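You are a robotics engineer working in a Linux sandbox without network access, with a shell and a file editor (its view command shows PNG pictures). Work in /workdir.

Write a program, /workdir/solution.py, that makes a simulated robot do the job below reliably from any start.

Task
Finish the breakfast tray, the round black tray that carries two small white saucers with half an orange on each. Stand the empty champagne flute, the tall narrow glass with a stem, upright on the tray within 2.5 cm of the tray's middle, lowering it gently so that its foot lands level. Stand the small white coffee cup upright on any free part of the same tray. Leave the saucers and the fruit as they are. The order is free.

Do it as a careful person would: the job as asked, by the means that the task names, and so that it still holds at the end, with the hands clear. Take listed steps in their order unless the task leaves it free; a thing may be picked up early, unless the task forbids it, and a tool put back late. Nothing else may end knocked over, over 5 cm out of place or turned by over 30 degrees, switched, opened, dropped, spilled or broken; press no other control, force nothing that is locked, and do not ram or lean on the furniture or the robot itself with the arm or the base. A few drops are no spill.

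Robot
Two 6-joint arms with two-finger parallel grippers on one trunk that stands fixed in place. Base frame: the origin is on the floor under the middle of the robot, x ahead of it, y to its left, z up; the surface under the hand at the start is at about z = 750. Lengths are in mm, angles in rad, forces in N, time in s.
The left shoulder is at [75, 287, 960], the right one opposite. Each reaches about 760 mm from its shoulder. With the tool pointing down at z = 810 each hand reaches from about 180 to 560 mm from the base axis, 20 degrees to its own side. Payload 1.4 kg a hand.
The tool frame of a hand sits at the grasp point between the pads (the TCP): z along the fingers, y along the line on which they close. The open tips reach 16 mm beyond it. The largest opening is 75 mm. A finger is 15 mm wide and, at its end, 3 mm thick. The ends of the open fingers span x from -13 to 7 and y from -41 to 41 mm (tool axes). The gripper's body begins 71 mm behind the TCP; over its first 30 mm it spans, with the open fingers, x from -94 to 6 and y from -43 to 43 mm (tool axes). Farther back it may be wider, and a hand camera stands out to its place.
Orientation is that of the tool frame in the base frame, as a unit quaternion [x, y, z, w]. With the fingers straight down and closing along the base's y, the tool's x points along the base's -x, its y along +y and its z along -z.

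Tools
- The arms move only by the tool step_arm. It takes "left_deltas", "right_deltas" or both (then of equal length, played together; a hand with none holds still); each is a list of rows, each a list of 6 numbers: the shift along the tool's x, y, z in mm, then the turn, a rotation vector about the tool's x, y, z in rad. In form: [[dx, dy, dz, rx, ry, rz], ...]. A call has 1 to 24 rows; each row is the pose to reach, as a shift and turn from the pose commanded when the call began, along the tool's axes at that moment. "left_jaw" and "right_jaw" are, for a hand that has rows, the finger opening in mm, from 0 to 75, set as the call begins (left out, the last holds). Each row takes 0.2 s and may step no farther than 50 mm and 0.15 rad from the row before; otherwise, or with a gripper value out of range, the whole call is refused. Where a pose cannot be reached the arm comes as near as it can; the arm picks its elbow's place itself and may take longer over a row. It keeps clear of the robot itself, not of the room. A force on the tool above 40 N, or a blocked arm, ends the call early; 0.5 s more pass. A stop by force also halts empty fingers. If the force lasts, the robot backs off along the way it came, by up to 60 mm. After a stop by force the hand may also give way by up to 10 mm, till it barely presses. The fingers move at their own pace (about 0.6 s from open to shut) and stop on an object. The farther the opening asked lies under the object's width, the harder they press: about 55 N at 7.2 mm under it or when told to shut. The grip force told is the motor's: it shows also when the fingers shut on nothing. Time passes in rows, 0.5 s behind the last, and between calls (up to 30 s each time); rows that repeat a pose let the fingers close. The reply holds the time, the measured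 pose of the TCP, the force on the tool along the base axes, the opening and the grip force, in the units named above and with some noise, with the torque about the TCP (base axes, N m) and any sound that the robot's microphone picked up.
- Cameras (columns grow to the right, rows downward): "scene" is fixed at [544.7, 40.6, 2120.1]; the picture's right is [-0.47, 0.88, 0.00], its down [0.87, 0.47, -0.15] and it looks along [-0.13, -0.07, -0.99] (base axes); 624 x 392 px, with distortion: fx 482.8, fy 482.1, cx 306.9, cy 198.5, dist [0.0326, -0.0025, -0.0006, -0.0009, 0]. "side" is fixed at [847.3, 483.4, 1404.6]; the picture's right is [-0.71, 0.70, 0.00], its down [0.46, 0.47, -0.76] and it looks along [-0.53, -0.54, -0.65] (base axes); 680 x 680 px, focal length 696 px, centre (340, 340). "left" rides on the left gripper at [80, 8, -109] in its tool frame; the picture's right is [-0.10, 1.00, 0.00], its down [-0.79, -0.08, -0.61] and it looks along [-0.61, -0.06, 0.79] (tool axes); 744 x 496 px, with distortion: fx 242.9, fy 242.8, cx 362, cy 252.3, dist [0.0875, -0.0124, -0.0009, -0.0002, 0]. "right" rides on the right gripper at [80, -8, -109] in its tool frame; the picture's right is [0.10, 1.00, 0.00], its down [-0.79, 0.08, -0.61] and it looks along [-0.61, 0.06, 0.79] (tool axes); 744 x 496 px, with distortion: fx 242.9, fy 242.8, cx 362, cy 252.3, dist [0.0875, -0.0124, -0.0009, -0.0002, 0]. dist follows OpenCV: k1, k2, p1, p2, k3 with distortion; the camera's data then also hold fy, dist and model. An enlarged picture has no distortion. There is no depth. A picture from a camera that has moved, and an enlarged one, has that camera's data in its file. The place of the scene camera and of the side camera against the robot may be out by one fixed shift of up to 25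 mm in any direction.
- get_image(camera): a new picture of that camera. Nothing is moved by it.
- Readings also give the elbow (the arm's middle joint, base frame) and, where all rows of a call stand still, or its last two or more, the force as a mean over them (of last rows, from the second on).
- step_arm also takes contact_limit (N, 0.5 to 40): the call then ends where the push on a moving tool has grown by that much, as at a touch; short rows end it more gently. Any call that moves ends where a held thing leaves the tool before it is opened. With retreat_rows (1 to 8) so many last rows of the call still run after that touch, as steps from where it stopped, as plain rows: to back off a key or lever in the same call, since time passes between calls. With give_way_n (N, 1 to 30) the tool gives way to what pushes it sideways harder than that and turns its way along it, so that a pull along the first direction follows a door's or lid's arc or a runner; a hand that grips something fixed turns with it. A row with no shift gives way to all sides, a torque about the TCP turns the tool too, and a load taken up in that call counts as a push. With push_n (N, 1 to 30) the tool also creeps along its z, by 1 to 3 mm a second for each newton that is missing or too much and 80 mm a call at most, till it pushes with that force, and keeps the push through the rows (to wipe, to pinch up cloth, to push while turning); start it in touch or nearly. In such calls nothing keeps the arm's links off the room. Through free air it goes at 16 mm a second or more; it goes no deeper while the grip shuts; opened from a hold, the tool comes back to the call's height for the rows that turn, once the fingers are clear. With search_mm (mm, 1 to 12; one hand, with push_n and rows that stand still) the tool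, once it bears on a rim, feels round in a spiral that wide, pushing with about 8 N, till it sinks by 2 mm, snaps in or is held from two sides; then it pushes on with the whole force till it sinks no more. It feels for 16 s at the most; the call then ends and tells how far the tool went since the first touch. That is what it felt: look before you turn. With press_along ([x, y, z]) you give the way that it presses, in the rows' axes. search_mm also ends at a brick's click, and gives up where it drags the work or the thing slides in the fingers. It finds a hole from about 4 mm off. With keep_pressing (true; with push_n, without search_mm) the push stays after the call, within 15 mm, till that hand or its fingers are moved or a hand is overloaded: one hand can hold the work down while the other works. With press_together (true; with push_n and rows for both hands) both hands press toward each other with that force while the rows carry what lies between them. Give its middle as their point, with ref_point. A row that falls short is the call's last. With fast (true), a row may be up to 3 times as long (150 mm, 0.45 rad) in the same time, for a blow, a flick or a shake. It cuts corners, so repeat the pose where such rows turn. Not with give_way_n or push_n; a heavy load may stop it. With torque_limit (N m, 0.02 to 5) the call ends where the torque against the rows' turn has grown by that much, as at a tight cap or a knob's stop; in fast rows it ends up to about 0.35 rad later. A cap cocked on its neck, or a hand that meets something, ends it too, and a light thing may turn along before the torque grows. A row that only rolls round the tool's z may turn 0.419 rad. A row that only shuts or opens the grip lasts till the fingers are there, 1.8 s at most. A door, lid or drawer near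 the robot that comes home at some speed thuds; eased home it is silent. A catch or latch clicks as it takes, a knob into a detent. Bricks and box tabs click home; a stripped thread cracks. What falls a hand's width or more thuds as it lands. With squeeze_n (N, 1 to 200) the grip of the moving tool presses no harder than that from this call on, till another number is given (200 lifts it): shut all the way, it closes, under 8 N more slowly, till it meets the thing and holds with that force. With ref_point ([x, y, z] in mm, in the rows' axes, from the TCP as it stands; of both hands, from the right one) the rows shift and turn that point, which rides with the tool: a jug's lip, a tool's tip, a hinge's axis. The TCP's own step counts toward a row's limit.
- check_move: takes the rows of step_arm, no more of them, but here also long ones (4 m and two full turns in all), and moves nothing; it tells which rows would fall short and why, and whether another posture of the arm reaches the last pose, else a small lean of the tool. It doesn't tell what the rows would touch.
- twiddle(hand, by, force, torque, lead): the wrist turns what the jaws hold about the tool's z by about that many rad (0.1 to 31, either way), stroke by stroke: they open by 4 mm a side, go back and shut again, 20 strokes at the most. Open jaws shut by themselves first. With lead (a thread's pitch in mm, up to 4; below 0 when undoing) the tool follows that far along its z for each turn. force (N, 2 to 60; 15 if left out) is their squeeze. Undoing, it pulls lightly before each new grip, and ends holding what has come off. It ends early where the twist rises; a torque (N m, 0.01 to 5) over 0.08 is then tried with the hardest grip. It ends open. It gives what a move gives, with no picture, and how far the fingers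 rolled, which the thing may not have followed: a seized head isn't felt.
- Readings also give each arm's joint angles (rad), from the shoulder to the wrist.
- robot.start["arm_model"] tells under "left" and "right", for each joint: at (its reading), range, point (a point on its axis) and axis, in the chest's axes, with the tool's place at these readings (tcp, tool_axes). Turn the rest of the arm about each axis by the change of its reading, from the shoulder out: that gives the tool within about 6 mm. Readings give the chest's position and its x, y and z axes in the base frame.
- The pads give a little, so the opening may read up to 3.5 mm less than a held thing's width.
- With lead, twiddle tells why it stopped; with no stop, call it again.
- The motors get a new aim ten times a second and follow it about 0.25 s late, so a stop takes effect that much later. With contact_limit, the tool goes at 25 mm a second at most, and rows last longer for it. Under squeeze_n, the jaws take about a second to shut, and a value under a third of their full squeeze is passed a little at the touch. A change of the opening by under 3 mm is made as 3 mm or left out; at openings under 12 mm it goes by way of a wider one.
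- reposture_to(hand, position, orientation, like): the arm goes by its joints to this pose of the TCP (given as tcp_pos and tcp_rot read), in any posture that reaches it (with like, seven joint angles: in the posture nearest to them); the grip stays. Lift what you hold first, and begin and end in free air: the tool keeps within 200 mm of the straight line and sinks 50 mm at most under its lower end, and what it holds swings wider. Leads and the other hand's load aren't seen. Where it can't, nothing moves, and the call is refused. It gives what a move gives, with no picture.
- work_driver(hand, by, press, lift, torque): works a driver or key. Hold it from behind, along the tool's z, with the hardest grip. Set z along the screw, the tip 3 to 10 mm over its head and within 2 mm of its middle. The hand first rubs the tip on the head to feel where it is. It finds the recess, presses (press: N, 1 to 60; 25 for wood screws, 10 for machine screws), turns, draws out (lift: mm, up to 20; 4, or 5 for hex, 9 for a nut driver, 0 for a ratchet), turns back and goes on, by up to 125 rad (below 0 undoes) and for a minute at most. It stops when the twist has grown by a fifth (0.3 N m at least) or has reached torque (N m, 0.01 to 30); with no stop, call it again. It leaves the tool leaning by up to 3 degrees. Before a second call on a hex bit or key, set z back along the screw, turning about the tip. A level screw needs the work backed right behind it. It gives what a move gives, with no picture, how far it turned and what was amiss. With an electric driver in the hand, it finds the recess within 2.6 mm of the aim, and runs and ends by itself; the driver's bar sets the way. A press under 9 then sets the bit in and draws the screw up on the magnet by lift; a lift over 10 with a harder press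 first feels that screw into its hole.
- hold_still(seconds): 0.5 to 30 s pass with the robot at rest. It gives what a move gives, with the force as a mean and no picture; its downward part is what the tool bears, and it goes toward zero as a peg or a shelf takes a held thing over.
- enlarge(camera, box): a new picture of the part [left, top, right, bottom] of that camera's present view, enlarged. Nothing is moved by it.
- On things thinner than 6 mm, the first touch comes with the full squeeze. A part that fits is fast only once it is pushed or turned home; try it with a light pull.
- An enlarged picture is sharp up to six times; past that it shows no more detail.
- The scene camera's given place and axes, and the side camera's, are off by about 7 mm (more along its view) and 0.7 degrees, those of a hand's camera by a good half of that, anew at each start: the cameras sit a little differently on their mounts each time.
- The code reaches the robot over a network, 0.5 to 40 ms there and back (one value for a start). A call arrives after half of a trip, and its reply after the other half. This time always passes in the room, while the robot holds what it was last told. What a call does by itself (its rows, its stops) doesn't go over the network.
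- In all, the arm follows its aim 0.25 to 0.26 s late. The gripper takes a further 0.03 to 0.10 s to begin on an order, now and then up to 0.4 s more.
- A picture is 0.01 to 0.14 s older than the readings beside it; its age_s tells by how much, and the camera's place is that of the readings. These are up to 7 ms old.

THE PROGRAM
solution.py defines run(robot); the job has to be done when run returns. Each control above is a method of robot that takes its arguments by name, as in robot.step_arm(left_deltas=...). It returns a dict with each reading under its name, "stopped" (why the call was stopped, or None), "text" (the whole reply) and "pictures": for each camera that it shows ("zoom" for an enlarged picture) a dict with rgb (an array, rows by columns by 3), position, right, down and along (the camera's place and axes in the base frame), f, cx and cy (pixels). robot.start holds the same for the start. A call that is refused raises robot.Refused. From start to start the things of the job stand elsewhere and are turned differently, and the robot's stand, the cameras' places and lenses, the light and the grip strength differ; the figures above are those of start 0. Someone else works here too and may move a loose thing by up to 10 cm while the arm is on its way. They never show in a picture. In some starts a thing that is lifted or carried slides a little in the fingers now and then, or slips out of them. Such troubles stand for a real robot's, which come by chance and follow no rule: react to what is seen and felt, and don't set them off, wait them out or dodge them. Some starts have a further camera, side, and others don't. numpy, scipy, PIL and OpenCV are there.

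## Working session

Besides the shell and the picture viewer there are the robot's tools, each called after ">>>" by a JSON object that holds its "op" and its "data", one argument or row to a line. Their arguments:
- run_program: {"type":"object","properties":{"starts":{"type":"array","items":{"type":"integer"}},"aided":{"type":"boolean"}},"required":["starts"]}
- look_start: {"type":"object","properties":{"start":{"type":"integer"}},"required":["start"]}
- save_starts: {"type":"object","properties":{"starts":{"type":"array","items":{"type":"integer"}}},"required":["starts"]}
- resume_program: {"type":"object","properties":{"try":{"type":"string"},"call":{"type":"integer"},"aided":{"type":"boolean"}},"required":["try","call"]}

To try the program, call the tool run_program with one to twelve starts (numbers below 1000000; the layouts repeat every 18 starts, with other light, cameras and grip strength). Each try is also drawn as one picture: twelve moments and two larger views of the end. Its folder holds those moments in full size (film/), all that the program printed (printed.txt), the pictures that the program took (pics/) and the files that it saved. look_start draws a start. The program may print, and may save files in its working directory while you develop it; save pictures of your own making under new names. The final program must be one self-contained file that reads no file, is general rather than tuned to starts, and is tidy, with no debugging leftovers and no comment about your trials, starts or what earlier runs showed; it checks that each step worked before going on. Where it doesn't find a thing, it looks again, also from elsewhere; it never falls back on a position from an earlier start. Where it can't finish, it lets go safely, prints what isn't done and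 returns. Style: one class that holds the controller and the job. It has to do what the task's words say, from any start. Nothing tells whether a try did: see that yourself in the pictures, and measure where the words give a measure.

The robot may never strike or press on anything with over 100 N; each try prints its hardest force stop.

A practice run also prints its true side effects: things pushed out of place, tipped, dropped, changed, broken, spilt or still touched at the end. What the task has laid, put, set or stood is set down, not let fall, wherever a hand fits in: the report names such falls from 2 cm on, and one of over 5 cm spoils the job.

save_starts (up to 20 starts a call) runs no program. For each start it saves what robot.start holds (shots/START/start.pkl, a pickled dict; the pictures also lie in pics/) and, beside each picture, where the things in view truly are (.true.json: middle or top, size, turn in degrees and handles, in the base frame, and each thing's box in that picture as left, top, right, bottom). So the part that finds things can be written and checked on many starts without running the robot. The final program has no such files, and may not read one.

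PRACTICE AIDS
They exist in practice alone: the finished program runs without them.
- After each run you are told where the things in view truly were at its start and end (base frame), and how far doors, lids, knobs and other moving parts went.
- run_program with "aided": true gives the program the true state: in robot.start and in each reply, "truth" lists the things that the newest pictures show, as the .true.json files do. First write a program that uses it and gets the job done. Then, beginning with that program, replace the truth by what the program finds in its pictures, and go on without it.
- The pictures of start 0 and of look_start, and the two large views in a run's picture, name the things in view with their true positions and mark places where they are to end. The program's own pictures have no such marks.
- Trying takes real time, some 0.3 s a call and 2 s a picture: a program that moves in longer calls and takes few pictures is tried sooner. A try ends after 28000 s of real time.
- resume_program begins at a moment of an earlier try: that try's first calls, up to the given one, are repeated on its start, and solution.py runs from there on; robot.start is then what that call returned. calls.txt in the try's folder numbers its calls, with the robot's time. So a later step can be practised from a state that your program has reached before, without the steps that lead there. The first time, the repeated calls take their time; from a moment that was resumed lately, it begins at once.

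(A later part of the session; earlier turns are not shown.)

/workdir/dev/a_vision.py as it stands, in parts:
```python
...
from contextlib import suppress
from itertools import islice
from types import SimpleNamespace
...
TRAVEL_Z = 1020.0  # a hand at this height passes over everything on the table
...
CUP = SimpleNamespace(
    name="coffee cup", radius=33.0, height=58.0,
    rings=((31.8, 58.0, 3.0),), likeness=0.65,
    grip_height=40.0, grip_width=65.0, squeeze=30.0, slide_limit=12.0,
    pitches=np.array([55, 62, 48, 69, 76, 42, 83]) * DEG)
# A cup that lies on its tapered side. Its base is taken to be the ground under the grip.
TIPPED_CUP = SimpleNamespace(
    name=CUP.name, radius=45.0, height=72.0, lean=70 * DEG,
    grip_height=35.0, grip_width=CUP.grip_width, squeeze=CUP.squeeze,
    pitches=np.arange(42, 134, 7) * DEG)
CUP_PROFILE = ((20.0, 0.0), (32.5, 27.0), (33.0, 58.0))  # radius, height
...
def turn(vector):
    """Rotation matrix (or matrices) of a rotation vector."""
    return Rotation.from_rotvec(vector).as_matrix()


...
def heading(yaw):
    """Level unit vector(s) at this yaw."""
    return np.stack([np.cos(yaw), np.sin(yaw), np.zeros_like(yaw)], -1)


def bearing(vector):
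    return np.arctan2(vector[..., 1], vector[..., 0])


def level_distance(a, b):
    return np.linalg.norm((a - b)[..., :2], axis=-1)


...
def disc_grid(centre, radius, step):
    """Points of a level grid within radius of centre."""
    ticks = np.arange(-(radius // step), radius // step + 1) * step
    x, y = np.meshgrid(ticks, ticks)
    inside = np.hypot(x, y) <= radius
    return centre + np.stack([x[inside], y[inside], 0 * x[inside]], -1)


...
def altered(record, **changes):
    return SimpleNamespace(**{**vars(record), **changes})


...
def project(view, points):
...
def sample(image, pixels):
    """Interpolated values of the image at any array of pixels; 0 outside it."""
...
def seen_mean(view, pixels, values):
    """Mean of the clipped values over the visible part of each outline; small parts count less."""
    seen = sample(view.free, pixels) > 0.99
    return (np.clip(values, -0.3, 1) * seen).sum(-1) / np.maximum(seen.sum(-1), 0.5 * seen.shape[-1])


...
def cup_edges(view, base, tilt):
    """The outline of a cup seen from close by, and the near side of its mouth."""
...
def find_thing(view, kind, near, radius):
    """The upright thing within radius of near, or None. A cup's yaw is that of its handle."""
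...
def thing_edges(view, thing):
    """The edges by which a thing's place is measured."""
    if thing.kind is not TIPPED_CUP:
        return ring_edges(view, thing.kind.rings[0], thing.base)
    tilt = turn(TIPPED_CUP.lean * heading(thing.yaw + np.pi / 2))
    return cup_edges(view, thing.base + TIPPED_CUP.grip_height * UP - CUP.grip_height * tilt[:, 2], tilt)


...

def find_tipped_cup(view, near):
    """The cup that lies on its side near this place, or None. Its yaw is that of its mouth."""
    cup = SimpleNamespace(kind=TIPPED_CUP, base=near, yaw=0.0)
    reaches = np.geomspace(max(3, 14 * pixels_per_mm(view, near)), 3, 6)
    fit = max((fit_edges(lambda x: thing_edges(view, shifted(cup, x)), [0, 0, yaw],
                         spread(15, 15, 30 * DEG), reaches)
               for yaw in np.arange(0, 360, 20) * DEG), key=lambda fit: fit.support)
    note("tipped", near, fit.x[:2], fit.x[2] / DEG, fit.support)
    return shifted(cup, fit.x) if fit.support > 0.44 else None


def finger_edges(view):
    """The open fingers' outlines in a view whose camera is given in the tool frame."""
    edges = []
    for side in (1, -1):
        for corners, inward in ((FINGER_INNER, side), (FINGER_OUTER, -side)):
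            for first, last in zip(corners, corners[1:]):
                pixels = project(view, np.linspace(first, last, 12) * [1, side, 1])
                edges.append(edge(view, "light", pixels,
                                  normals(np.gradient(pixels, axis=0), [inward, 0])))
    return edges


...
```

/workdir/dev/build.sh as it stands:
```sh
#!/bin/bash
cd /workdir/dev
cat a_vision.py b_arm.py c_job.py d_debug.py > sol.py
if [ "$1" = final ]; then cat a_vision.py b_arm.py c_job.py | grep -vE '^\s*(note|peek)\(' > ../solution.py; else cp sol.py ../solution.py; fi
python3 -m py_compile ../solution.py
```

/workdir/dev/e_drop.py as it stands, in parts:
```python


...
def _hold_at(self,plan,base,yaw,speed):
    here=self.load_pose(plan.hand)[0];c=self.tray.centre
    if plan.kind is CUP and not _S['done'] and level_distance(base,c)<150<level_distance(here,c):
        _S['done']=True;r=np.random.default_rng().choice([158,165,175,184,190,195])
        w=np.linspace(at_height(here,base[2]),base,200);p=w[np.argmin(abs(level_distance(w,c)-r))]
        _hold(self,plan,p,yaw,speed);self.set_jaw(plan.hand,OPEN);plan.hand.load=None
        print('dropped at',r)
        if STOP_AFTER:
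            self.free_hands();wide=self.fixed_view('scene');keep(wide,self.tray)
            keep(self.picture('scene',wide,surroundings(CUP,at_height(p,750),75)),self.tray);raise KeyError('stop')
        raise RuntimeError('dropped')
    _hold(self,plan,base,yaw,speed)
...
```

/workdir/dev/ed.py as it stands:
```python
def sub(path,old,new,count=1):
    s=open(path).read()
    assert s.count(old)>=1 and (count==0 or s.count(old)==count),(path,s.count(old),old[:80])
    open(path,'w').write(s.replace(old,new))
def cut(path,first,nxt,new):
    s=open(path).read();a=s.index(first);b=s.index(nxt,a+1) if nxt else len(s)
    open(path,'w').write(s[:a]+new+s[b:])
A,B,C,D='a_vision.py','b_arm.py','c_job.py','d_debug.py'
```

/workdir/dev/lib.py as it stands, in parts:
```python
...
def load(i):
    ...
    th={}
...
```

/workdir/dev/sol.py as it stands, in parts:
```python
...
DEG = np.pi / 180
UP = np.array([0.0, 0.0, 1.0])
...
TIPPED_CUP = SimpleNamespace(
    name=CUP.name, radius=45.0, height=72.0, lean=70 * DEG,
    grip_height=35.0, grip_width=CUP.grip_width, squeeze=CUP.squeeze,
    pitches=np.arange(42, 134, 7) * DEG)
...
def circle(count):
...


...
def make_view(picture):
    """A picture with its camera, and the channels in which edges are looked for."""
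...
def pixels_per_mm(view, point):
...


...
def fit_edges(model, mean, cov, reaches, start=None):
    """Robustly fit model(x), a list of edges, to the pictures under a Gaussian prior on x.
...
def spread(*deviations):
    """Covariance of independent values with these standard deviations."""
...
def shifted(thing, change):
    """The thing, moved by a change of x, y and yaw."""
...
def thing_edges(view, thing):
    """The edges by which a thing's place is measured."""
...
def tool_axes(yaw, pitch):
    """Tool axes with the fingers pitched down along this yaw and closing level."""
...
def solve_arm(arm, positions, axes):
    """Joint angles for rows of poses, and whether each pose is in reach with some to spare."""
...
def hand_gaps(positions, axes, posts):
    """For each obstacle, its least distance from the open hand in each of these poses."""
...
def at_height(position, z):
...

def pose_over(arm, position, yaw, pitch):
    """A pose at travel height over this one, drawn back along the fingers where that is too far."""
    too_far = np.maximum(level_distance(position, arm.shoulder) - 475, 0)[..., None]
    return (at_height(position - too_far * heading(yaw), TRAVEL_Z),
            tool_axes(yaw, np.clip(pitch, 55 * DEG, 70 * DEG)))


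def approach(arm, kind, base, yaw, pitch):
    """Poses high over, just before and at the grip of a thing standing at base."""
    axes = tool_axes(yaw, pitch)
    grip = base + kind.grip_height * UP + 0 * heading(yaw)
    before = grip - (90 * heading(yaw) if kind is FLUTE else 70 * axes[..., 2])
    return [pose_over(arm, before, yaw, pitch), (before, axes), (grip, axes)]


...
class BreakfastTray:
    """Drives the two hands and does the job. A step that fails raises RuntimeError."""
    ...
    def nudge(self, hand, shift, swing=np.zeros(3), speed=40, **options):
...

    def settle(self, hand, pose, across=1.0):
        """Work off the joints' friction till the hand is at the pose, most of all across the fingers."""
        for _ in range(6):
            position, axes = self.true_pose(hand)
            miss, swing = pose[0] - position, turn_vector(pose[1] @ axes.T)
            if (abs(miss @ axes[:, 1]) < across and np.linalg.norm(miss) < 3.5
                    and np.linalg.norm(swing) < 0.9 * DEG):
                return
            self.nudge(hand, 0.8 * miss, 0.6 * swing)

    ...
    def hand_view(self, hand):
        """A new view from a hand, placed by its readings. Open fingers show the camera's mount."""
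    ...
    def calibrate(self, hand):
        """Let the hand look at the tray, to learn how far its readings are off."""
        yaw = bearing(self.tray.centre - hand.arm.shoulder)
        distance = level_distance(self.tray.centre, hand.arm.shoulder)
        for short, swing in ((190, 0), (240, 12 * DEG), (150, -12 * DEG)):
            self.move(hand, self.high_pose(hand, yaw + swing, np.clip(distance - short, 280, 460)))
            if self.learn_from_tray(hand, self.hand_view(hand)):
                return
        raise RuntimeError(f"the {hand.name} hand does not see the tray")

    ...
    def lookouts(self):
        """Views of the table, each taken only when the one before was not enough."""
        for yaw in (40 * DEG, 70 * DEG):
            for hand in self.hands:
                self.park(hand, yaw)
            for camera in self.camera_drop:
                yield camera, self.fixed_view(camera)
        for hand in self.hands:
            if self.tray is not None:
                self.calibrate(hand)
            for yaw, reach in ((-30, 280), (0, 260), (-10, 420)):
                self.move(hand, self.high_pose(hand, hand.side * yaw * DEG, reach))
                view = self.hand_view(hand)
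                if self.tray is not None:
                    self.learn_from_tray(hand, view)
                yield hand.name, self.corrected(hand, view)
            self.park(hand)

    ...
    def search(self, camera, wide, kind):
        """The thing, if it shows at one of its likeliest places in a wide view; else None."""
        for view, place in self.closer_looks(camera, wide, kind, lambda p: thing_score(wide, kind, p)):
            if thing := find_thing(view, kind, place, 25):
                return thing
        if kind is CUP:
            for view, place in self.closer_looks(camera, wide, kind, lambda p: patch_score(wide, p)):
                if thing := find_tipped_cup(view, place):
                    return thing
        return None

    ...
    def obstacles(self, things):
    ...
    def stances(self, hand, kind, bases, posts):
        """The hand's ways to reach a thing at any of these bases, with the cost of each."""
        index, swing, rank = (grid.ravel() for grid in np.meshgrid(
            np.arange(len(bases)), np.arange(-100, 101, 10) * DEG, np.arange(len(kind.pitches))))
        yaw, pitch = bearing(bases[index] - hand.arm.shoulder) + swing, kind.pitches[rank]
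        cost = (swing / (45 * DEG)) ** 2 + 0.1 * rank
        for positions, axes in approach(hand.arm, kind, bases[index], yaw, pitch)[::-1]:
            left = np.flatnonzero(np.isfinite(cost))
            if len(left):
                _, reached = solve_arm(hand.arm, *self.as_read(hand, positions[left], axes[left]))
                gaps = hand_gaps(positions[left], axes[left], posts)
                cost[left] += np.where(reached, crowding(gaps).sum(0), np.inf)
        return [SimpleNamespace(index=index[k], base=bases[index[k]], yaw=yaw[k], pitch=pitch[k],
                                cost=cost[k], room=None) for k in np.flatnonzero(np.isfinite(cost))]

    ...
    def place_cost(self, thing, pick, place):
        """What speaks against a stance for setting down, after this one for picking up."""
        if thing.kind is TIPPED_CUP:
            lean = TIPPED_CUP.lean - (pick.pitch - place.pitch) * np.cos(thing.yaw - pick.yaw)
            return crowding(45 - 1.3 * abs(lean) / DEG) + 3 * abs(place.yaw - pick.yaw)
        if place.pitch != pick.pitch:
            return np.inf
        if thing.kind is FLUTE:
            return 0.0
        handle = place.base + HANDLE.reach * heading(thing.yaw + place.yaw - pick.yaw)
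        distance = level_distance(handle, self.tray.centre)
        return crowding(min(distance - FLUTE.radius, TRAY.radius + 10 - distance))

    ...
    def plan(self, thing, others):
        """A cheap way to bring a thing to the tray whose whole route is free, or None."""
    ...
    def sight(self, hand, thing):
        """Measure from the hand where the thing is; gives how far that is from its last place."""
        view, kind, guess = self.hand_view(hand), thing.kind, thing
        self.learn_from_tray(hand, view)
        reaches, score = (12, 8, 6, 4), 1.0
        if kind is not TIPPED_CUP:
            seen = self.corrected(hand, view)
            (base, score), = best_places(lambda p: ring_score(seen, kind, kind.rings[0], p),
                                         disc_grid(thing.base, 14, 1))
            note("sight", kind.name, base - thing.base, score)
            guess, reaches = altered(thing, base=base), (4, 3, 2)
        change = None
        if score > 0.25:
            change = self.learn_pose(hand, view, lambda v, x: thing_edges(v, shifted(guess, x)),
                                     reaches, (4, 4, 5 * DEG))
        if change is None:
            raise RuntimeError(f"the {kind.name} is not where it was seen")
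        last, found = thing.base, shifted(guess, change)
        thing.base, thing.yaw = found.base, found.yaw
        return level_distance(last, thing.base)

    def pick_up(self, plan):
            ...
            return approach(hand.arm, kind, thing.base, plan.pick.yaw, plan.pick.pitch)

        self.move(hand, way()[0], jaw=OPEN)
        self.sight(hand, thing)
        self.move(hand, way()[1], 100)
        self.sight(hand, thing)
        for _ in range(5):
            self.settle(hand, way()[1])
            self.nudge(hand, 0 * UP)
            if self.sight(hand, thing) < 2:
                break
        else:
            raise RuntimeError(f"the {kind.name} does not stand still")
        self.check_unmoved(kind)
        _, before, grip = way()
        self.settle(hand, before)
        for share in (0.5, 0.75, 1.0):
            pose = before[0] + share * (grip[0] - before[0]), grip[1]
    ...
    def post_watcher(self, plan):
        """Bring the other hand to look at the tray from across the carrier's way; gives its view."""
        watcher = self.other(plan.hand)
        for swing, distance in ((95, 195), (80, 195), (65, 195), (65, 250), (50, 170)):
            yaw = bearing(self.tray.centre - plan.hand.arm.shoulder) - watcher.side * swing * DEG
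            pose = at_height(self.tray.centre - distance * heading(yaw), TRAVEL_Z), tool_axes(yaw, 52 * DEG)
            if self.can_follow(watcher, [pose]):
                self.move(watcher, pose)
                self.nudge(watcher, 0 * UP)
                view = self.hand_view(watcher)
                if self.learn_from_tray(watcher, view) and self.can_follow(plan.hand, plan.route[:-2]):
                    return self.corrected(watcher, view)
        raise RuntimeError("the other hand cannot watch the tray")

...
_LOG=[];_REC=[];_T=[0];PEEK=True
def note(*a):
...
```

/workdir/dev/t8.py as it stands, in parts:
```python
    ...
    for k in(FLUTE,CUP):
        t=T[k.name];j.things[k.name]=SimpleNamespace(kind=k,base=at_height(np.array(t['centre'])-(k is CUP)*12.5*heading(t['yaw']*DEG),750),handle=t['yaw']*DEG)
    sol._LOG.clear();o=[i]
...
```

View /tmp/m.png

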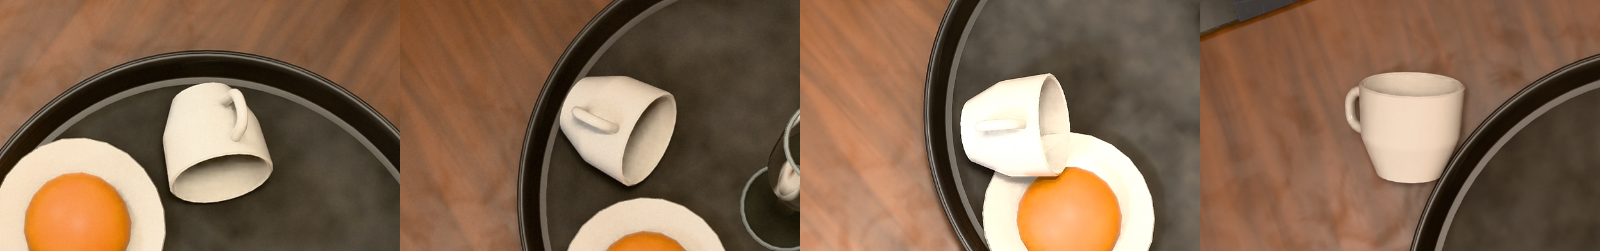

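```bash
cd /workdir/dev; cat > rv.py <<'EOF'
from sol import *
import sol,pickle,glob,sys,time
def runview(d,n):
    s,rec=pickle.load(open(f'/workdir/runs/{d}/rec.pkl','rb'))
    k=sum(len(o['pictures']) for _,_,o in rec[:n]);f=[x for x in sorted(glob.glob(f'/workdir/runs/{d}/pics/*.png')) if '/000_' not in x]
    rgb=cv2.imread(f[k-1])[...,::-1].copy();p,=rec[n-1][2]['pictures'].values()
    return make_view({**p,'rgb':rgb}),rgb
def draw(rgb,edges):
    for e in edges:
        for q,u in zip(e.pixels,np.broadcast_to(e.use,len(e.pixels))):
            if u: cv2.circle(rgb,tuple(np.int32(q.round()).tolist()),1,(0,0,255),-1)
EOF
cat > /tmp/f.py <<'EOF'
from rv import *
T=[]
for d,n,p,y in(('56',84,[450,37.5,754],10),('62',157,[460,-25,754],40),('67',76,[470,25,754],30)):
    v,rgb=runview('016_start'+d,n);drop=sum(float(l.split(']')[1].split()[0]) for l in list(open(f'/workdir/runs/016_start{d}/log.txt')) if l.split()[2]=='tray' and int(l.split()[0])<n);v.eye=v.eye-drop*UP
    cup=SimpleNamespace(kind=TIPPED_CUP,base=np.array(p,float),yaw=0.);ppm=pixels_per_mm(v,cup.base)
    for last in (3,2*ppm):
      f=fit_edges(lambda x:thing_edges(v,shifted(cup,x)),[0,0,y*DEG],spread(15,15,30*DEG),np.geomspace(14*ppm,last,6));print(ppm,f.x,f.x[2]/DEG,f.support)
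    draw(rgb,thing_edges(v,shifted(cup,f.x)));T.append(rgb[60:330,150:480])
cv2.imwrite('/tmp/m.png',np.hstack(T)[...,::-1])
EOF
python3 - < /tmp/f.py
```

```text
2.3213250113274597 [ 6.3 11.6  0.6] 34.28867802854479 0.19675256578883735
2.3213250113274597 [ 8.9 16.3  0.8] 44.25006967843941 0.64820882085876
2.2384359466030186 [-1.5 -1.8  0.8] 47.932400469589055 0.17098070802387233
2.2384359466030186 [-1.7 -2.   0.8] 47.873558950935596 0.19350149284103557
2.2615236929647096 [4.9 3.7 0.4] 23.40113247355306 0.19578761376602608
2.2615236929647096 [4.5 3.7 0.5] 28.568342107300666 0.2242907247893251
```

View /tmp/m.png

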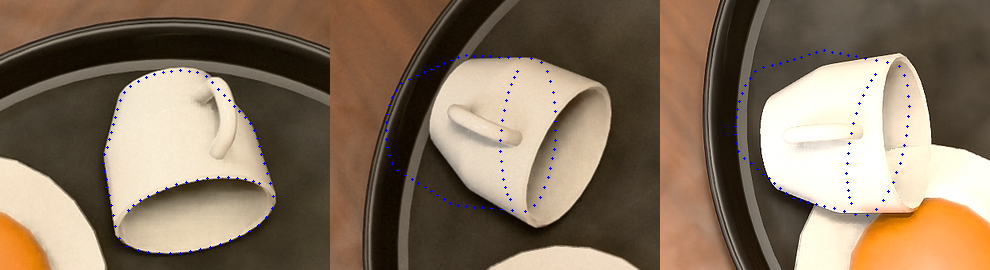

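```bash
cd /workdir/dev; cat > /tmp/e.py <<'EOF'
from ed import *
cut(A,'def find_tipped_cup(','def finger_edges(','''def find_tipped_cup(view, near):
    """The cup that lies on its side near this place, or None. Its yaw is that of its mouth."""
    places, guesses = disc_grid(near, 30, 2), []
    shifts = (project(view, places) - project(view, near))[:, None]
    for yaw in np.arange(0, 360, 10) * DEG:
        cup = SimpleNamespace(kind=TIPPED_CUP, base=near, yaw=yaw)
        shape, _ = thing_edges(view, cup)
        pixels, gap = shape.pixels + shifts, 1.5 * pixels_per_mm(view, near) * shape.normal
        scores = seen_mean(view, pixels, (sample(view.pale, pixels - gap) - sample(view.pale, pixels + gap)) / 2)
        guesses.append((scores.max(), altered(cup, base=places[np.argmax(scores)])))
    _, cup = max(guesses, key=lambda guess: guess[0])
    fit = fit_edges(lambda x: thing_edges(view, shifted(cup, x)), np.zeros(3),
                    spread(4, 4, 10 * DEG), (6, 4, 3, 3))
    note("tipped", cup.base, fit.x[:2], (cup.yaw + fit.x[2]) / DEG, fit.support)
    return shifted(cup, fit.x) if fit.support > 0.44 else None


''')
sub(A,'''lean=70 * DEG,
    grip_height=35.0,''','''lean=70 * DEG, axis_height=35.0,
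    grip_height=41.0,''')
sub(A,'TIPPED_CUP.grip_height * UP','TIPPED_CUP.axis_height * UP',2)
EOF
python3 - < /tmp/e.py && ./build.sh; cat > /tmp/f.py <<'EOF'
from rv import *
import re
for d in ('016_start56','016_start62','016_start67','016_start71','015_start59','015_start67','015_start71'):
    L=[l.replace('[',' ').replace(']',' ').split() for l in open(f'/workdir/runs/{d}/log.txt')]
    s,rec=pickle.load(open(f'/workdir/runs/{d}/rec.pkl','rb'))
    C=[(int(w[0]),np.array(w[3:6],float)) for w in L if w[2]=='tipped'][:8]
    if not C: C=[(len(rec),{'59':np.array([462.,12,754]),'67':np.array([470.,35,754]),'71':np.array([342.,-135,750])}[d[-2:]])]
    tr=[np.array(w[3:],float) for w in L if w[2]=='tray' and int(w[0])<C[0][0]];drop=sum(t[3] for t in tr);res=[]
    for n,p in C[::-1]:
        v,rgb=runview(d,n);v.eye=v.eye-drop*UP*(n<C[0][0]+4);cup=find_tipped_cup(v,p);res.append(sol._LOG[-1].split()[-1])
    j=BreakfastTray(SimpleNamespace(start=s,check_move=lambda **k:{'text':'ok'},Refused=KeyError))
    j.tray=SimpleNamespace(centre=tr[-1][:3],saucers=tr[-1][:3]+tr[-1][4:].reshape(2,3));t=time.time()
    p=j.plan(cup,[]);print(d,res[::-1],cup.base,round(cup.yaw/DEG),p and (p.hand.name,np.array([p.pick.yaw,p.pick.pitch,p.place.yaw,p.place.pitch])/DEG,p.place.base-cup.base,round(p.cost),p.stops[0,2]),round(time.time()-t))
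    if not p:
        posts=j.obstacles([]);P=TIPPED_CUP.pitches
        for y in (cup.yaw,cup.yaw-np.pi):
            ax=tool_axes(y,P);pos=np.tile(cup.base+41*UP,(len(P),1));print('  gaps',hand_gaps(pos,ax,posts).min(0).round(),*[solve_arm(h.arm,pos,ax)[1]*1 for h in j.hands])
EOF
python3 - < /tmp/f.py
```

```text
016_start56 ['0.57', '0.24', '0.22', '0.40', '0.45', '0.24', '0.15', '0.16'] [458.9  53.9 754. ] 44 None 1
  gaps [15. 15. 14. 14. 14. 15. 15. 15. 14. 14. 12. 10. 10. 10.] [1 1 1 1 1 0 0 0 0 0 0 0 0 0] [1 1 1 1 1 1 1 1 1 1 1 0 0 0]
  gaps [ 8. 16. 15. 14. 14. 14. 15. 15. 15. 14. 14. 14. 14. 14.] [0 0 0 0 0 0 0 0 0 0 0 0 0 0] [0 0 0 1 1 1 1 1 1 1 1 1 1 1]
016_start62 ['0.51', '0.25', '0.26', '0.24', '0.19', '0.44', '0.21', '0.16'] [471.4 -12.5 754. ] 28 None 1
  gaps [17. 18. 18. 19. 19. 18. 17. 17. 16. 13. 10.  8.  8.  5.] [1 1 1 1 1 1 0 0 0 0 0 0 0 0] [1 1 1 1 1 1 0 0 0 0 0 0 0 0]
  gaps [21. 22. 22. 20. 19. 18. 17. 17. 18. 18. 19. 19. 18. 17.] [0 0 0 0 0 0 0 0 0 0 0 0 0 0] [0 0 0 0 0 0 1 1 1 1 1 1 1 1]
016_start67 ['0.61', '0.19', '0.21', '0.24', '0.30', '0.20', '0.15', '0.19'] [483.   34.8 754. ] 46 None 1
  gaps [0. 0. 0. 0. 0. 0. 0. 0. 0. 0. 0. 0. 0. 0.] [1 1 1 1 1 0 0 0 0 0 0 0 0 0] [1 1 1 1 1 1 1 1 1 0 0 0 0 0]
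  gaps [2. 1. 0. 0. 0. 0. 0. 0. 0. 0. 0. 0. 0. 0.] [0 0 0 0 0 0 0 0 0 0 0 0 0 0] [0 0 0 1 1 1 1 1 1 1 1 1 1 1]
016_start71 ['0.56', '0.68', '0.67', '0.68'] [308.4 -69.8 750. ] 158 None 1
  gaps [9. 9. 7. 6. 5. 3. 3. 3. 4. 4. 4. 4. 3. 2.] [0 0 0 0 0 0 1 1 1 1 1 1 1 1] [0 0 0 0 0 0 0 0 0 0 0 0 0 0]
  gaps [3. 3. 3. 4. 4. 4. 3. 2. 2. 3. 4. 6. 7. 1.] [1 1 1 1 1 1 1 1 1 1 1 1 1 1] [1 1 1 1 1 1 1 1 1 0 0 0 0 0]
015_start59 ['0.56'] [460.3  15.  754. ] 58 None 1
  gaps [0. 0. 0. 0. 0. 0. 0. 0. 0. 0. 0. 0. 0. 0.] [1 1 1 1 1 1 0 0 0 0 0 0 0 0] [0 1 1 1 1 1 1 1 1 1 1 1 1 1]
  gaps [1. 0. 0. 0. 0. 0. 0. 0. 0. 0. 0. 0. 0. 0.] [0 0 0 0 0 0 0 0 0 0 0 0 0 0] [1 1 1 1 1 1 1 1 1 1 1 1 0 0]
015_start67 ['0.58'] [476.3  45.9 754. ] 46 None 1
  gaps [0. 0. 0. 0. 0. 0. 0. 0. 0. 0. 0. 0. 0. 0.] [1 1 1 1 1 0 0 0 0 0 0 0 0 0] [1 1 1 1 1 1 1 1 1 1 0 0 0 0]
  gaps [5. 4. 2. 1. 0. 0. 0. 0. 0. 0. 0. 0. 0. 0.] [0 0 0 0 0 0 0 0 0 0 0 0 0 0] [0 0 1 1 1 1 1 1 1 1 1 1 1 1]
015_start71 ['0.70'] [ 342.6 -142.2  750. ] 254 ('right', array([ 69.2,  42. ,  59.2, 105. ]), array([0., 0., 0.]), 4, np.float64(789.5)) 1
```

```bash
cd /workdir/dev; cat > /tmp/g.py <<'EOF'
from rv import *
s,rec=pickle.load(open('/workdir/runs/016_start56/rec.pkl','rb'))
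j=BreakfastTray(SimpleNamespace(start=s));a=j.hands[0].arm;D=np.arange(200,600,10.)
for p in(55,62,70):
    print(p,[int(D[solve_arm(a,at_height(a.shoulder+D[:,None]*heading(0.),1020),tool_axes(0*D+sw*DEG,p*DEG))[1]].max(initial=0)) for sw in(0,20,40,60,80,100)])
EOF
python3 - < /tmp/g.py
```

```text
55 [540, 530, 510, 470, 0, 0]
62 [500, 500, 480, 440, 0, 0]
70 [460, 460, 440, 410, 300, 0]
```

```bash
cd /workdir/dev; cat > /tmp/e.py <<'EOF'
from ed import *
cut(B,'def pose_over(','def approach(','''def pose_over(arm, position, yaw, pitch):
    """A pose at travel height over this one, drawn in and turned as the arm needs it up there."""
    out, pitch = bearing(position - arm.shoulder), np.clip(pitch, 55 * DEG, 70 * DEG)
    reach = np.minimum(level_distance(position, arm.shoulder), np.interp(pitch / DEG, (55, 70), (475, 415)))
    swing = np.clip(bearing(heading(yaw - out)), -50 * DEG, 50 * DEG)
    return at_height(arm.shoulder + reach[..., None] * heading(out), TRAVEL_Z), tool_axes(out + swing, pitch)


''')
sub(A,'name=CUP.name, radius=45.0','name=CUP.name, radius=40.0')
sub(C,'np.arange(-100, 101, 10)','np.arange(-120, 121, 10)')
EOF
python3 - < /tmp/e.py && ./build.sh; sed -i 's/for n,p in C\[::-1\]/for n,p in C[:1]/' /tmp/f.py; python3 - < /tmp/f.py | grep -v gaps; sed -i 's/handle=t/yaw=t/' t8.py; python3 t8.py | cut -c1-60
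```

```text
016_start56 ['0.57'] [458.9  53.9 754. ] 44 ('left', array([ 38.3,  98. , -11.7,  42. ]), array([0., 0., 0.]), 19, np.float64(789.5)) 1
016_start62 ['0.51'] [471.4 -12.5 754. ] 28 ('left', array([-147.2,   91. , -147.2,  133. ]), array([0., 0., 0.]), 39, np.float64(789.5)) 1
016_start67 ['0.61'] [483.   34.8 754. ] 46 None 1
016_start71 ['0.56'] [308.4 -69.8 750. ] 158 None 1
015_start59 ['0.56'] [460.3  15.  754. ] 58 None 1
015_start67 ['0.58'] [476.3  45.9 754. ] 46 None 1
015_start71 ['0.70'] [ 342.6 -142.2  750. ] 254 ('right', array([ 69.2,  42. ,  59.2, 105. ]), array([0., 0., 0.]), 4, np.float64(789.5)) 1
0 
   right flute 25 [10, 0] gap 41 z 39.5 [[-59, -252], [-67, 
   right e cup 48 [0, -20] gap 30 z 39.5 [[-189, -249], [-17
1 
   right flute 25 [10, 0] gap 46 z 39.5 [[-36, -278], [-45, 
   right e cup 48 [40, -20] gap 20 z 39.5 [[-143, -278], [-1
2 
   right flute 25 [0, 0] gap 41 z 39.5 [[59, -254], [68, -21
   right e cup 55 [-30, -40] gap 40 z 39.5 [[-180, -304], [-
9 
   right flute 25 [-20, 0] gap 77 z 50.0 [[-132, -285], [-10
   right e cup 55 [-20, -40] gap 39 z 39.5 [[-168, -200], [-
11 
   right e cup 55 [40, -10] gap 32 z 39.5 [[-228, -219], [-2
   right flute 25 [0, 0] gap 46 z 39.5 [[103, -264], [102, -
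12 
   right e cup 55 [-20, -10] gap 30 z 39.5 [[-118, -287], [-
   right flute 25 [0, 0] gap 52 z 39.5 [[20, -273], [68, -23
14 
   right flute 25 [-30, 0] gap 45 z 39.5 [[-88, -275], [-90,
   right e cup 55 [-40, -30] gap 40 z 39.5 [[-197, -302], [-
```

```bash
cd /workdir/dev; sed -i 's/\[158,165,175,184,190,195\]/[158,192,194]/' e_drop.py; ./build.sh; cat e_drop.py >> ../solution.py
```

```text
(no output)
```

>>> {"op": "run_program", "data": {
  "starts": [56,55,61,65],
  "aided": true
}}

```text
start 56: the program ran to its end; ended at 211 s after 248 calls; force stops 0; side effects: none; picture: runs/017_start56/film.png
truly, at the start (base frame, mm): champagne flute middle [589.0, -154.0, 852.0], turned 140.0 degrees; round tray middle [530.0, 100.0, 762.0], turned 180.0 degrees; coffee cup middle [339.0, -198.0, 779.0], turned 153.0 degrees; orange half middle [530.0, -5.0, 774.0], turned 180.0 degrees; orange half middle [530.0, 205.0, 774.0], turned 180.0 degrees; saucer middle [530.0, -5.0, 756.0], turned 180.0 degrees; saucer middle [530.0, 205.0, 756.0], turned 180.0 degrees
truly, at the end (base frame, mm): champagne flute middle [535.0, 103.0, 856.0], turned 164.0 degrees; round tray middle [530.0, 100.0, 762.0], turned 180.0 degrees; coffee cup middle [438.0, 37.0, 783.0], turned 162.0 degrees; orange half middle [530.0, 205.0, 774.0], turned 180.0 degrees
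dropped at 194
Setback: dropped.
Setback: the coffee cup is not where it was seen.
Done: the champagne flute stands in its place on the tray.
Done: the coffee cup stands in its place on the tray.

start 55: the program ran to its end; ended at 351 s after 371 calls; force stops 0; side effects: cup tipped; picture: runs/017_start55/film.png
truly, at the start (base frame, mm): champagne flute middle [444.0, -128.0, 852.0], turned -136.0 degrees; round tray middle [480.0, 150.0, 762.0], turned 180.0 degrees; coffee cup middle [336.0, -140.0, 779.0], turned -95.0 degrees; orange half middle [480.0, 45.0, 774.0], turned 180.0 degrees; orange half middle [480.0, 255.0, 774.0], turned 180.0 degrees; saucer middle [480.0, 45.0, 756.0], turned 180.0 degrees; saucer middle [480.0, 255.0, 756.0], turned 180.0 degrees
truly, at the end (base frame, mm): champagne flute middle [486.0, 150.0, 856.0], turned -133.0 degrees; round tray middle [480.0, 150.0, 762.0], turned 180.0 degrees; coffee cup middle [350.0, -20.0, 780.0], turned -129.0 degrees; orange half middle [480.0, 255.0, 774.0], turned 180.0 degrees; saucer middle [480.0, 255.0, 756.0], turned 180.0 degrees
dropped at 192
Setback: dropped.
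Setback: the coffee cup is not where it was seen.
Setback: the coffee cup is not where it was seen.
Setback: the coffee cup is not where it was seen.
Setback: the coffee cup is not where it was seen.
Setback: the coffee cup is not where it was seen.
Setback: the coffee cup is not where it was seen.
Setback: the coffee cup is not where it was seen.
Setback: the coffee cup is not where it was seen.
Setback: the coffee cup is not where it was seen.
Setback: the coffee cup is not where it was seen.
Setback: the coffee cup is not where it was seen.
Setback: the coffee cup is not where it was seen.
Setback: the coffee cup is not where it was seen.
Done: the champagne flute stands in its place on the tray.
Not done: the coffee cup does not stand in its place on the tray.

start 61: the program ran to its end; ended at 254 s after 259 calls; force stops 0; side effects: none; picture: runs/017_start61/film.png
truly, at the start (base frame, mm): champagne flute middle [525.0, -214.0, 852.0], turned -83.0 degrees; round tray middle [530.0, 100.0, 762.0], turned 180.0 degrees; coffee cup middle [355.0, -173.0, 779.0], turned 155.0 degrees; orange half middle [530.0, -5.0, 774.0], turned 180.0 degrees; saucer middle [530.0, -5.0, 756.0], turned 180.0 degrees; orange half middle [530.0, 205.0, 774.0], turned 180.0 degrees; saucer middle [530.0, 205.0, 756.0], turned 180.0 degrees
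truly, at the end (base frame, mm): champagne flute middle [539.0, 103.0, 856.0], turned -60.0 degrees; round tray middle [530.0, 100.0, 762.0], turned 180.0 degrees; coffee cup middle [408.0, 84.0, 783.0], turned 111.0 degrees
Setback: the coffee cup has slid in the fingers.
Setback: the coffee cup is not where it was seen.
dropped at 158
Setback: dropped.
Done: the champagne flute stands in its place on the tray.
Done: the coffee cup stands in its place on the tray.

start 65: the program ran to its end; ended at 139 s after 160 calls; force stops 0; side effects: cup tipped; picture: runs/017_start65/film.png
truly, at the start (base frame, mm): champagne flute middle [683.0, -214.0, 852.0], turned -126.0 degrees; round tray middle [580.0, 50.0, 762.0], turned 180.0 degrees; coffee cup middle [349.0, -181.0, 779.0], turned -103.0 degrees; orange half middle [580.0, 155.0, 774.0], turned 180.0 degrees; saucer middle [580.0, 155.0, 756.0], turned 180.0 degrees; orange half middle [580.0, -55.0, 774.0], turned 180.0 degrees; saucer middle [580.0, -55.0, 756.0], turned 180.0 degrees
truly, at the end (base frame, mm): champagne flute middle [588.0, 52.0, 856.0], turned -120.0 degrees; round tray middle [580.0, 50.0, 762.0], turned 180.0 degrees; coffee cup middle [497.0, -62.0, 784.0], turned -88.0 degrees
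dropped at 158
Setback: dropped.
Done: the champagne flute stands in its place on the tray.
Not done: the coffee cup does not stand in its place on the tray.
```

```bash
cd /workdir/dev; for d in ../runs/017*; do echo $d; sed -n '/dropped at/,$p' $d/log.txt | grep -E "tipped.* 0\.[4-9].$|plan|PRINT|cpu|TRUE down" | cut -c1-110 | head -12; done
```

```text
../runs/017_start55
129 124.4 PRINT dropped at 192
129 124.4 PRINT Setback: dropped.
142 132.6 plan right coffee cup 55.00 42.99 -7.09 13 z 39.50 55.00 [[-135, -176], [-98, -57], [-98, -52], [-10
146 142.9 PRINT Setback: the coffee cup is not where it was seen.
170 150.6 plan right coffee cup 62.00 22.99 24.17 13 z 39.50 62.00 [[-135, -175], [-98, -48], [-102, 0]]
174 161.1 PRINT Setback: the coffee cup is not where it was seen.
191 168.8 plan right coffee cup 55.00 62.99 2.92 13 z 39.50 55.00 [[-135, -176], [-98, -57], [-98, -52], [-100
193 177.7 PRINT Setback: the coffee cup is not where it was seen.
208 182.4 plan right coffee cup 62.00 2.99 22.91 13 z 39.50 62.00 [[-135, -175], [-98, -57], [-98, -52], [-100
210 190.6 PRINT Setback: the coffee cup is not where it was seen.
221 194.7 plan left coffee cup 62.00 -139.11 -6.05 13 z 39.50 62.00 [[-135, -175], [-118, -128], [-106, -32], 
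224 205.3 PRINT Setback: the coffee cup is not where it was seen.
../runs/017_start56
 73  55.9 PRINT dropped at 194
 73  55.9 PRINT Setback: dropped.
 84  64.1 tipped [461. 48. 754.] [-0.2 1.4] 42.29 0.57
102  64.1 plan right coffee cup 84.00 41.07 1.28 13 z 39.50 42.00 [[-85, -61], [-86, -61], [-88, -61]]
106  76.6 PRINT Setback: the coffee cup is not where it was seen.
117  84.7 tipped [461. 48. 754.] [-0.2 1.5] 42.31 0.55
135  84.7 plan left coffee cup 98.00 37.99 -12.21 13 z 39.50 42.00 [[-85, -61], [-86, -61], [-88, -61]]
172 132.3 TRUE down [-85. -62.] z 3.00 est 14.19 tilt 13 est 4.32 w 67.20 27.60
186 143.2 plan right champagne flute 25.00 15.97 40.20 13 z 39.50 25.00 [[59, -255], [68, -211], [84, -131], [
239 193.8 TRUE down [5. 3.] z 3.50 est 1.87 tilt 0 est 1.16 w 50.40 21.40
248 209.2 PRINT Done: the champagne flute stands in its place on the tray.
248 209.2 PRINT Done: the coffee cup stands in its place on the tray.
../runs/017_start61
211 195.1 PRINT dropped at 158
211 195.1 PRINT Setback: dropped.
222 203.5 tipped [413.5 60. 754. ] [1.2 0.8] 52.63 0.53
228 203.5 plan left coffee cup 77.00 -124.01 -123.23 13 z 39.50 133.00 [[-122, -28], [-119, -26], [-116, -25]]
250 237.7 TRUE down [-116. -10.] z 0.00 est 15.62 tilt 13 est 1.61 w 66.40 27.10
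259 252.1 PRINT Done: the champagne flute stands in its place on the tray.
259 252.1 PRINT Done: the coffee cup stands in its place on the tray.
259 252.1 cpu 31.55
../runs/017_start65
 60  56.7 PRINT dropped at 158
 60  56.7 PRINT Setback: dropped.
 71  64.9 tipped [499.5 -34.5 754. ] [-0.1 0.6] 2.87 0.50
 77  64.9 plan right champagne flute 25.00 9.46 15.58 13 z 39.50 25.00 [[102, -265], [101, -233], [99, -202], 
131 117.3 TRUE down [6. 2.] z 4.50 est 3.66 tilt 1 est 1.31 w 49.90 20.90
144 132.7 tipped [499.5 -34.5 754. ] [-0.1 0.7] 2.99 0.49
152 132.7 tipped [499.5 -34.5 754. ] [-0.2 0.6] 2.54 0.49
160 132.7 tipped [499.5 -34.5 754. ] [-0.1 0.7] 3.02 0.49
160 132.7 PRINT Done: the champagne flute stands in its place on the tray.
160 132.7 PRINT Not done: the coffee cup does not stand in its place on the tray.
160 132.7 cpu 22.63
```

```bash
cd /workdir/dev; sed -n '/dropped at/,$p' ../runs/017_start55/log.txt | grep -E "sight|find coffee|learn" | head -8; grep "truth coffee" ../runs/017_start55/log.txt | tail -1;  grep -E "^10[3-6] " ../runs/017_start56/log.txt; cat > /tmp/f.py <<'EOF'
from rv import *
T=[cv2.resize(runview(d,n)[1],(480,310)) for d,n in(('017_start55',146),('017_start56',106),('017_start65',71))]
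cv2.imwrite('/tmp/m.png',np.hstack(T)[...,::-1])
EOF
python3 - < /tmp/f.py
```

```text
136 132.6 find coffee cup [347.5 -32. 750. ] 0.70 24 0.28
144 140.5 learn right [ 0.4 -3.3 -0.7] [-0.4 0.5 -0.4] [] 149 0.93
144 140.5 sight coffee cup [5. 6. 0.] 0.49
144 140.5 learn right [-0.1 0.1 0.3] [-0. 0. -0.] [-0.1 0.5 0. ] 120 0.49
146 142.9 learn right [ 0.3 0.4 -0.1] [-0. -0. 0.1] [] 89 0.65
146 142.9 sight coffee cup [-10. -9. 0.] 0.06
153 150.6 find coffee cup [347.5 -32. 750. ] 0.71 24 0.30
172 158.6 learn right [0.1 0.1 1.1] [ 0.1 0.2 -0.1] [] 147 0.92
129 124.4 truth coffee cup (350.0, -20.0, 780.0) 39 -129.00
104  74.0 mount right [ 0. -1.8 -2.6] 0.88
104  74.0 learn right [ 0.6 -0.6 3.4] [ 0.2 -0.7 -0.1] [] 147 0.87
104  74.0 learn right [-0.3 -0.6 -1.5] [ 0.1 -0.2 0.1] [-1.6 -0.8 0. ] 76 0.66
106  76.6 mount right [-0.1 -1.9 -2.5] 0.88
106  76.6 learn right [-1.5 1. -2.3] [0. 0.2 0.1] [] 125 0.07
106  76.6 learn right [1.2 0.1 1.7] [-0.1 0. 0.1] [-2.7 0.5 -0.2] 76 0.24
106  76.6 PRINT Setback: the coffee cup is not where it was seen.
```

View /tmp/m.png

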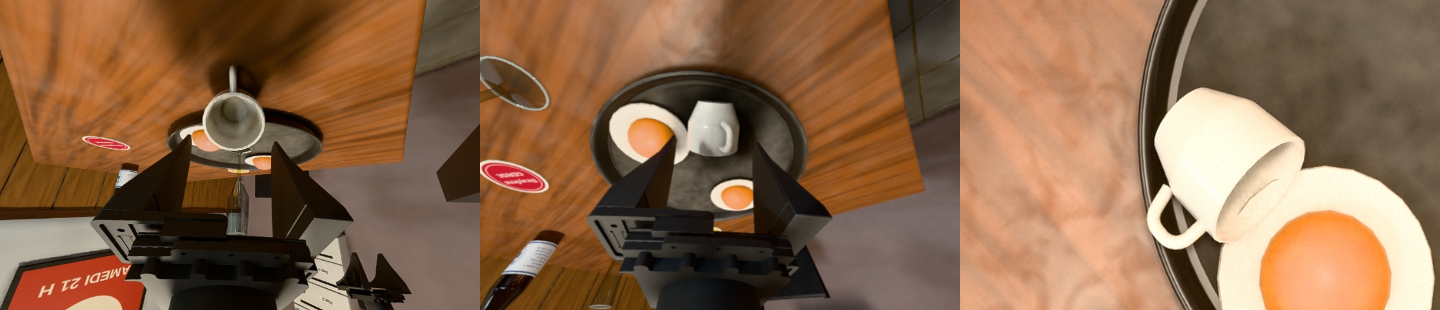

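```bash
cd /workdir/dev; grep -h "find coffee" ../runs/01[0-4]*/log.txt | awk '{print $(NF-2)}' | sort -n | awk '$1>0.45' | uniq -c | head -20 | tr '\n' ';'; cat > /tmp/e.py <<'EOF'
from ed import *
sub(A,'''# A cup that lies on its tapered side. Its base is taken to be the ground under the grip.''','''# A cup that leans on its handle or lies on its tapered side. Its base is the ground under the grip.''')
sub(A,'lean=70 * DEG, axis_height=35.0,','leans=(39 * DEG, 70 * DEG),')
sub(A,'''    tilt = turn(TIPPED_CUP.lean * heading(thing.yaw + np.pi / 2))
    return cup_edges(view, thing.base + TIPPED_CUP.axis_height * UP - CUP.grip_height * tilt[:, 2], tilt)''','''    sine, cosine = np.sin(thing.lean), np.cos(thing.lean)
    bottom = (thing.base - CUP.grip_height * sine * heading(thing.yaw)
              + max(radius * sine - height * cosine for radius, height in CUP_PROFILE) * UP)
    return cup_edges(view, bottom, turn(thing.lean * heading(thing.yaw + np.pi / 2)))''')
sub(A,'TIPPED_CUP.axis_height * UP','TIPPED_CUP.grip_height * UP')
sub(A,'''    for yaw in np.arange(0, 360, 10) * DEG:
        cup = SimpleNamespace(kind=TIPPED_CUP, base=near, yaw=yaw)''','''    for yaw, lean in product(np.arange(0, 360, 10) * DEG, TIPPED_CUP.leans):
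        cup = SimpleNamespace(kind=TIPPED_CUP, base=near, yaw=yaw, lean=lean)''')
sub(A,'import islice','import islice, product')
sub(A,'The cup that lies on its side near this place','The tipped cup near this place')
sub(A,'(cup.yaw + fit.x[2]) / DEG,','(cup.yaw + fit.x[2]) / DEG, cup.lean / DEG,')
sub(C,'lean = TIPPED_CUP.lean -','lean = thing.lean -')
sub(C,'''        view, kind, guess = self.hand_view(hand), thing.kind, thing''','''        self.rest(hand)
        view, kind, guess = self.hand_view(hand), thing.kind, thing''')
sub(C,'''            self.nudge(hand, 0 * UP)
            if self.sight''','''            if self.sight''')
sub(C,'self.nudge(watcher, 0 * UP)','self.rest(watcher)')
sub(C,'''    def settle(''','''    def rest(self, hand):
        """Let the arm come to a standstill, so that its pictures agree with its readings."""
        self.nudge(hand, np.zeros(3))

    def settle(''')
sub(C,'''280, 460)))
''','''280, 460)))
            self.rest(hand)
''')
sub(C,'''yaw * DEG, reach))
''','''yaw * DEG, reach))
                self.rest(hand)
''')
EOF
python3 - < /tmp/e.py && ./build.sh; cat > /tmp/f.py <<'EOF'
from rv import *
for d,n in (('017_start55',136),('016_start56',84),('016_start62',157),('016_start67',76),('016_start71',123),('017_start65',71),('017_start61',222),('017_start61',9),('017_start65',9)):
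    L=[l.replace('[',' ').replace(']',' ').split() for l in open(f'/workdir/runs/{d}/log.txt')]
    if n==9:n=[int(w[0]) for w in L if w[2:4]==['find','coffee']][0]
    w=[w for w in L if int(w[0])==n and w[2] in('tipped','find')][0];p=np.array(w[3:6] if w[2]=='tipped' else w[5:8],float)
    drop=sum(float(w[6]) for w in L if w[2]=='tray' and int(w[0])<n)
    v,rgb=runview(d,n);v.eye=v.eye-drop*UP;cup=find_tipped_cup(v,p);print(d,sol._LOG[-1])
EOF
python3 - < /tmp/f.py
```

```text
     16 0.46;      1 0.51;     10 0.54;      4 0.55;      2 0.67;      1 0.70;      1 0.71;      5 0.74;      2 0.75;      1 0.76;      2 0.78;      4 0.79;      5 0.80;      2 0.81;      2 0.82;      1 0.83;      1 0.85;      2 0.86;      2 0.87;      2 0.88;017_start55   0   0.0 tipped [353.5 -26. 750. ] [-1.4 0.4] 220.00 39.00 0.54
016_start56   0   0.0 tipped [458. 53.5 754. ] [0.9 0.4] 44.26 70.00 0.57
016_start62   0   0.0 tipped [472. -13. 754.] [-0.6 0.6] 27.57 70.00 0.52
016_start67   0   0.0 tipped [484. 37. 754.] [-1. -2.2] 45.66 70.00 0.61
016_start71   0   0.0 tipped [307.5 -69.5 750. ] [ 0.8 -0.3] 157.41 70.00 0.56
017_start65   0   0.0 tipped [499.5 -34.5 754. ] [-0.1 0.7] 2.99 70.00 0.51
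017_start61   0   0.0 tipped [413.5 60. 754. ] [1.3 0.7] 52.66 70.00 0.52
017_start61   0   0.0 tipped [ 372. -184.5 750. ] [0.8 0.5] 239.44 39.00 0.38
017_start65   0   0.0 tipped [ 340. -154.5 750. ] [-1.7 -0.5] 22.09 39.00 0.36
```

```bash
cd /workdir/dev; cat > /tmp/e.py <<'EOF'
from ed import *
sub(A,'* DEG, TIPPED_CUP.leans):','* DEG, (0, *TIPPED_CUP.leans)):')
sub(A,'if fit.support > 0.44 else None','if cup.lean > 0 and fit.support > 0.44 else None')
sub(C,'''            if thing := find_thing(view, kind, place, 25):
                return thing''','''            if thing := find_thing(view, kind, place, 25):
                return (kind is CUP and find_tipped_cup(view, thing.base)) or thing''')
EOF
python3 - < /tmp/e.py && ./build.sh; cat > /tmp/f.py <<'EOF'
from rv import *
R=[];T=[];t=time.time()
for d in sorted(glob.glob('/workdir/runs/01[0-4]*')):
    d=d.split('/')[-1]
    if d in('011_start29','011_start32'):continue
    L=[l.replace('[',' ').replace(']',' ').split() for l in open(f'/workdir/runs/{d}/log.txt')]
    for w in L:
        if w[2:4]==['find','coffee'] and float(w[8])>0.4:
            n=int(w[0]);drop=sum(float(w[6]) for w in L if w[2]=='tray' and int(w[0])<n)
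            v,rgb=runview(d,n);v.eye=v.eye-drop*UP;find_tipped_cup(v,np.array(w[5:8],float));r=sol._LOG[-1].split()[-2:];R.append(r[0])
            if float(w[8])<0.77 or float(r[0])>0: print(d,n,w[8],r);T.append(cv2.resize(rgb,(250,157)))
print(len(R),R.count('0.00'),time.time()-t)
cv2.imwrite('/tmp/m.png',np.hstack(T[::2][:6])[...,::-1])
EOF
python3 - < /tmp/f.py; grep -h "find champ" ../runs/01[0-4]*/log.txt | awk '{print $(NF-2)}' | sort -n | awk '$1>0.2' | uniq -c | head -14 | tr '\n' ';'
```

```text
010_start20 224 0.51 ['0.00', '0.35']
010_start4 769 0.70 ['0.00', '0.48']
011_start19 157 0.71 ['0.00', '0.44']
011_start23 183 0.76 ['0.00', '0.49']
011_start23 226 0.75 ['0.00', '0.48']
011_start23 296 0.75 ['39.00', '0.46']
011_start34 118 0.74 ['39.00', '0.51']
011_start34 166 0.74 ['39.00', '0.51']
011_start34 236 0.74 ['39.00', '0.51']
012_start35 194 0.98 ['39.00', '0.55']
012_start35 255 0.98 ['39.00', '0.55']
013_start48 200 0.74 ['0.00', '0.51']
014_start39 302 0.74 ['0.00', '0.51']
014_start40 270 0.67 ['0.00', '0.44']
014_start40 340 0.67 ['0.00', '0.44']
014_start42 7 0.98 ['39.00', '0.34']
014_start42 132 0.99 ['39.00', '0.35']
152 144 25.124622344970703
      1 0.39;      2 0.47;      1 0.49;      4 0.51;      1 0.52;      4 0.53;      1 0.54;      1 0.55;      3 0.57;      2 0.60;      3 0.61;      1 0.62;      2 0.63;      1 0.64;
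```

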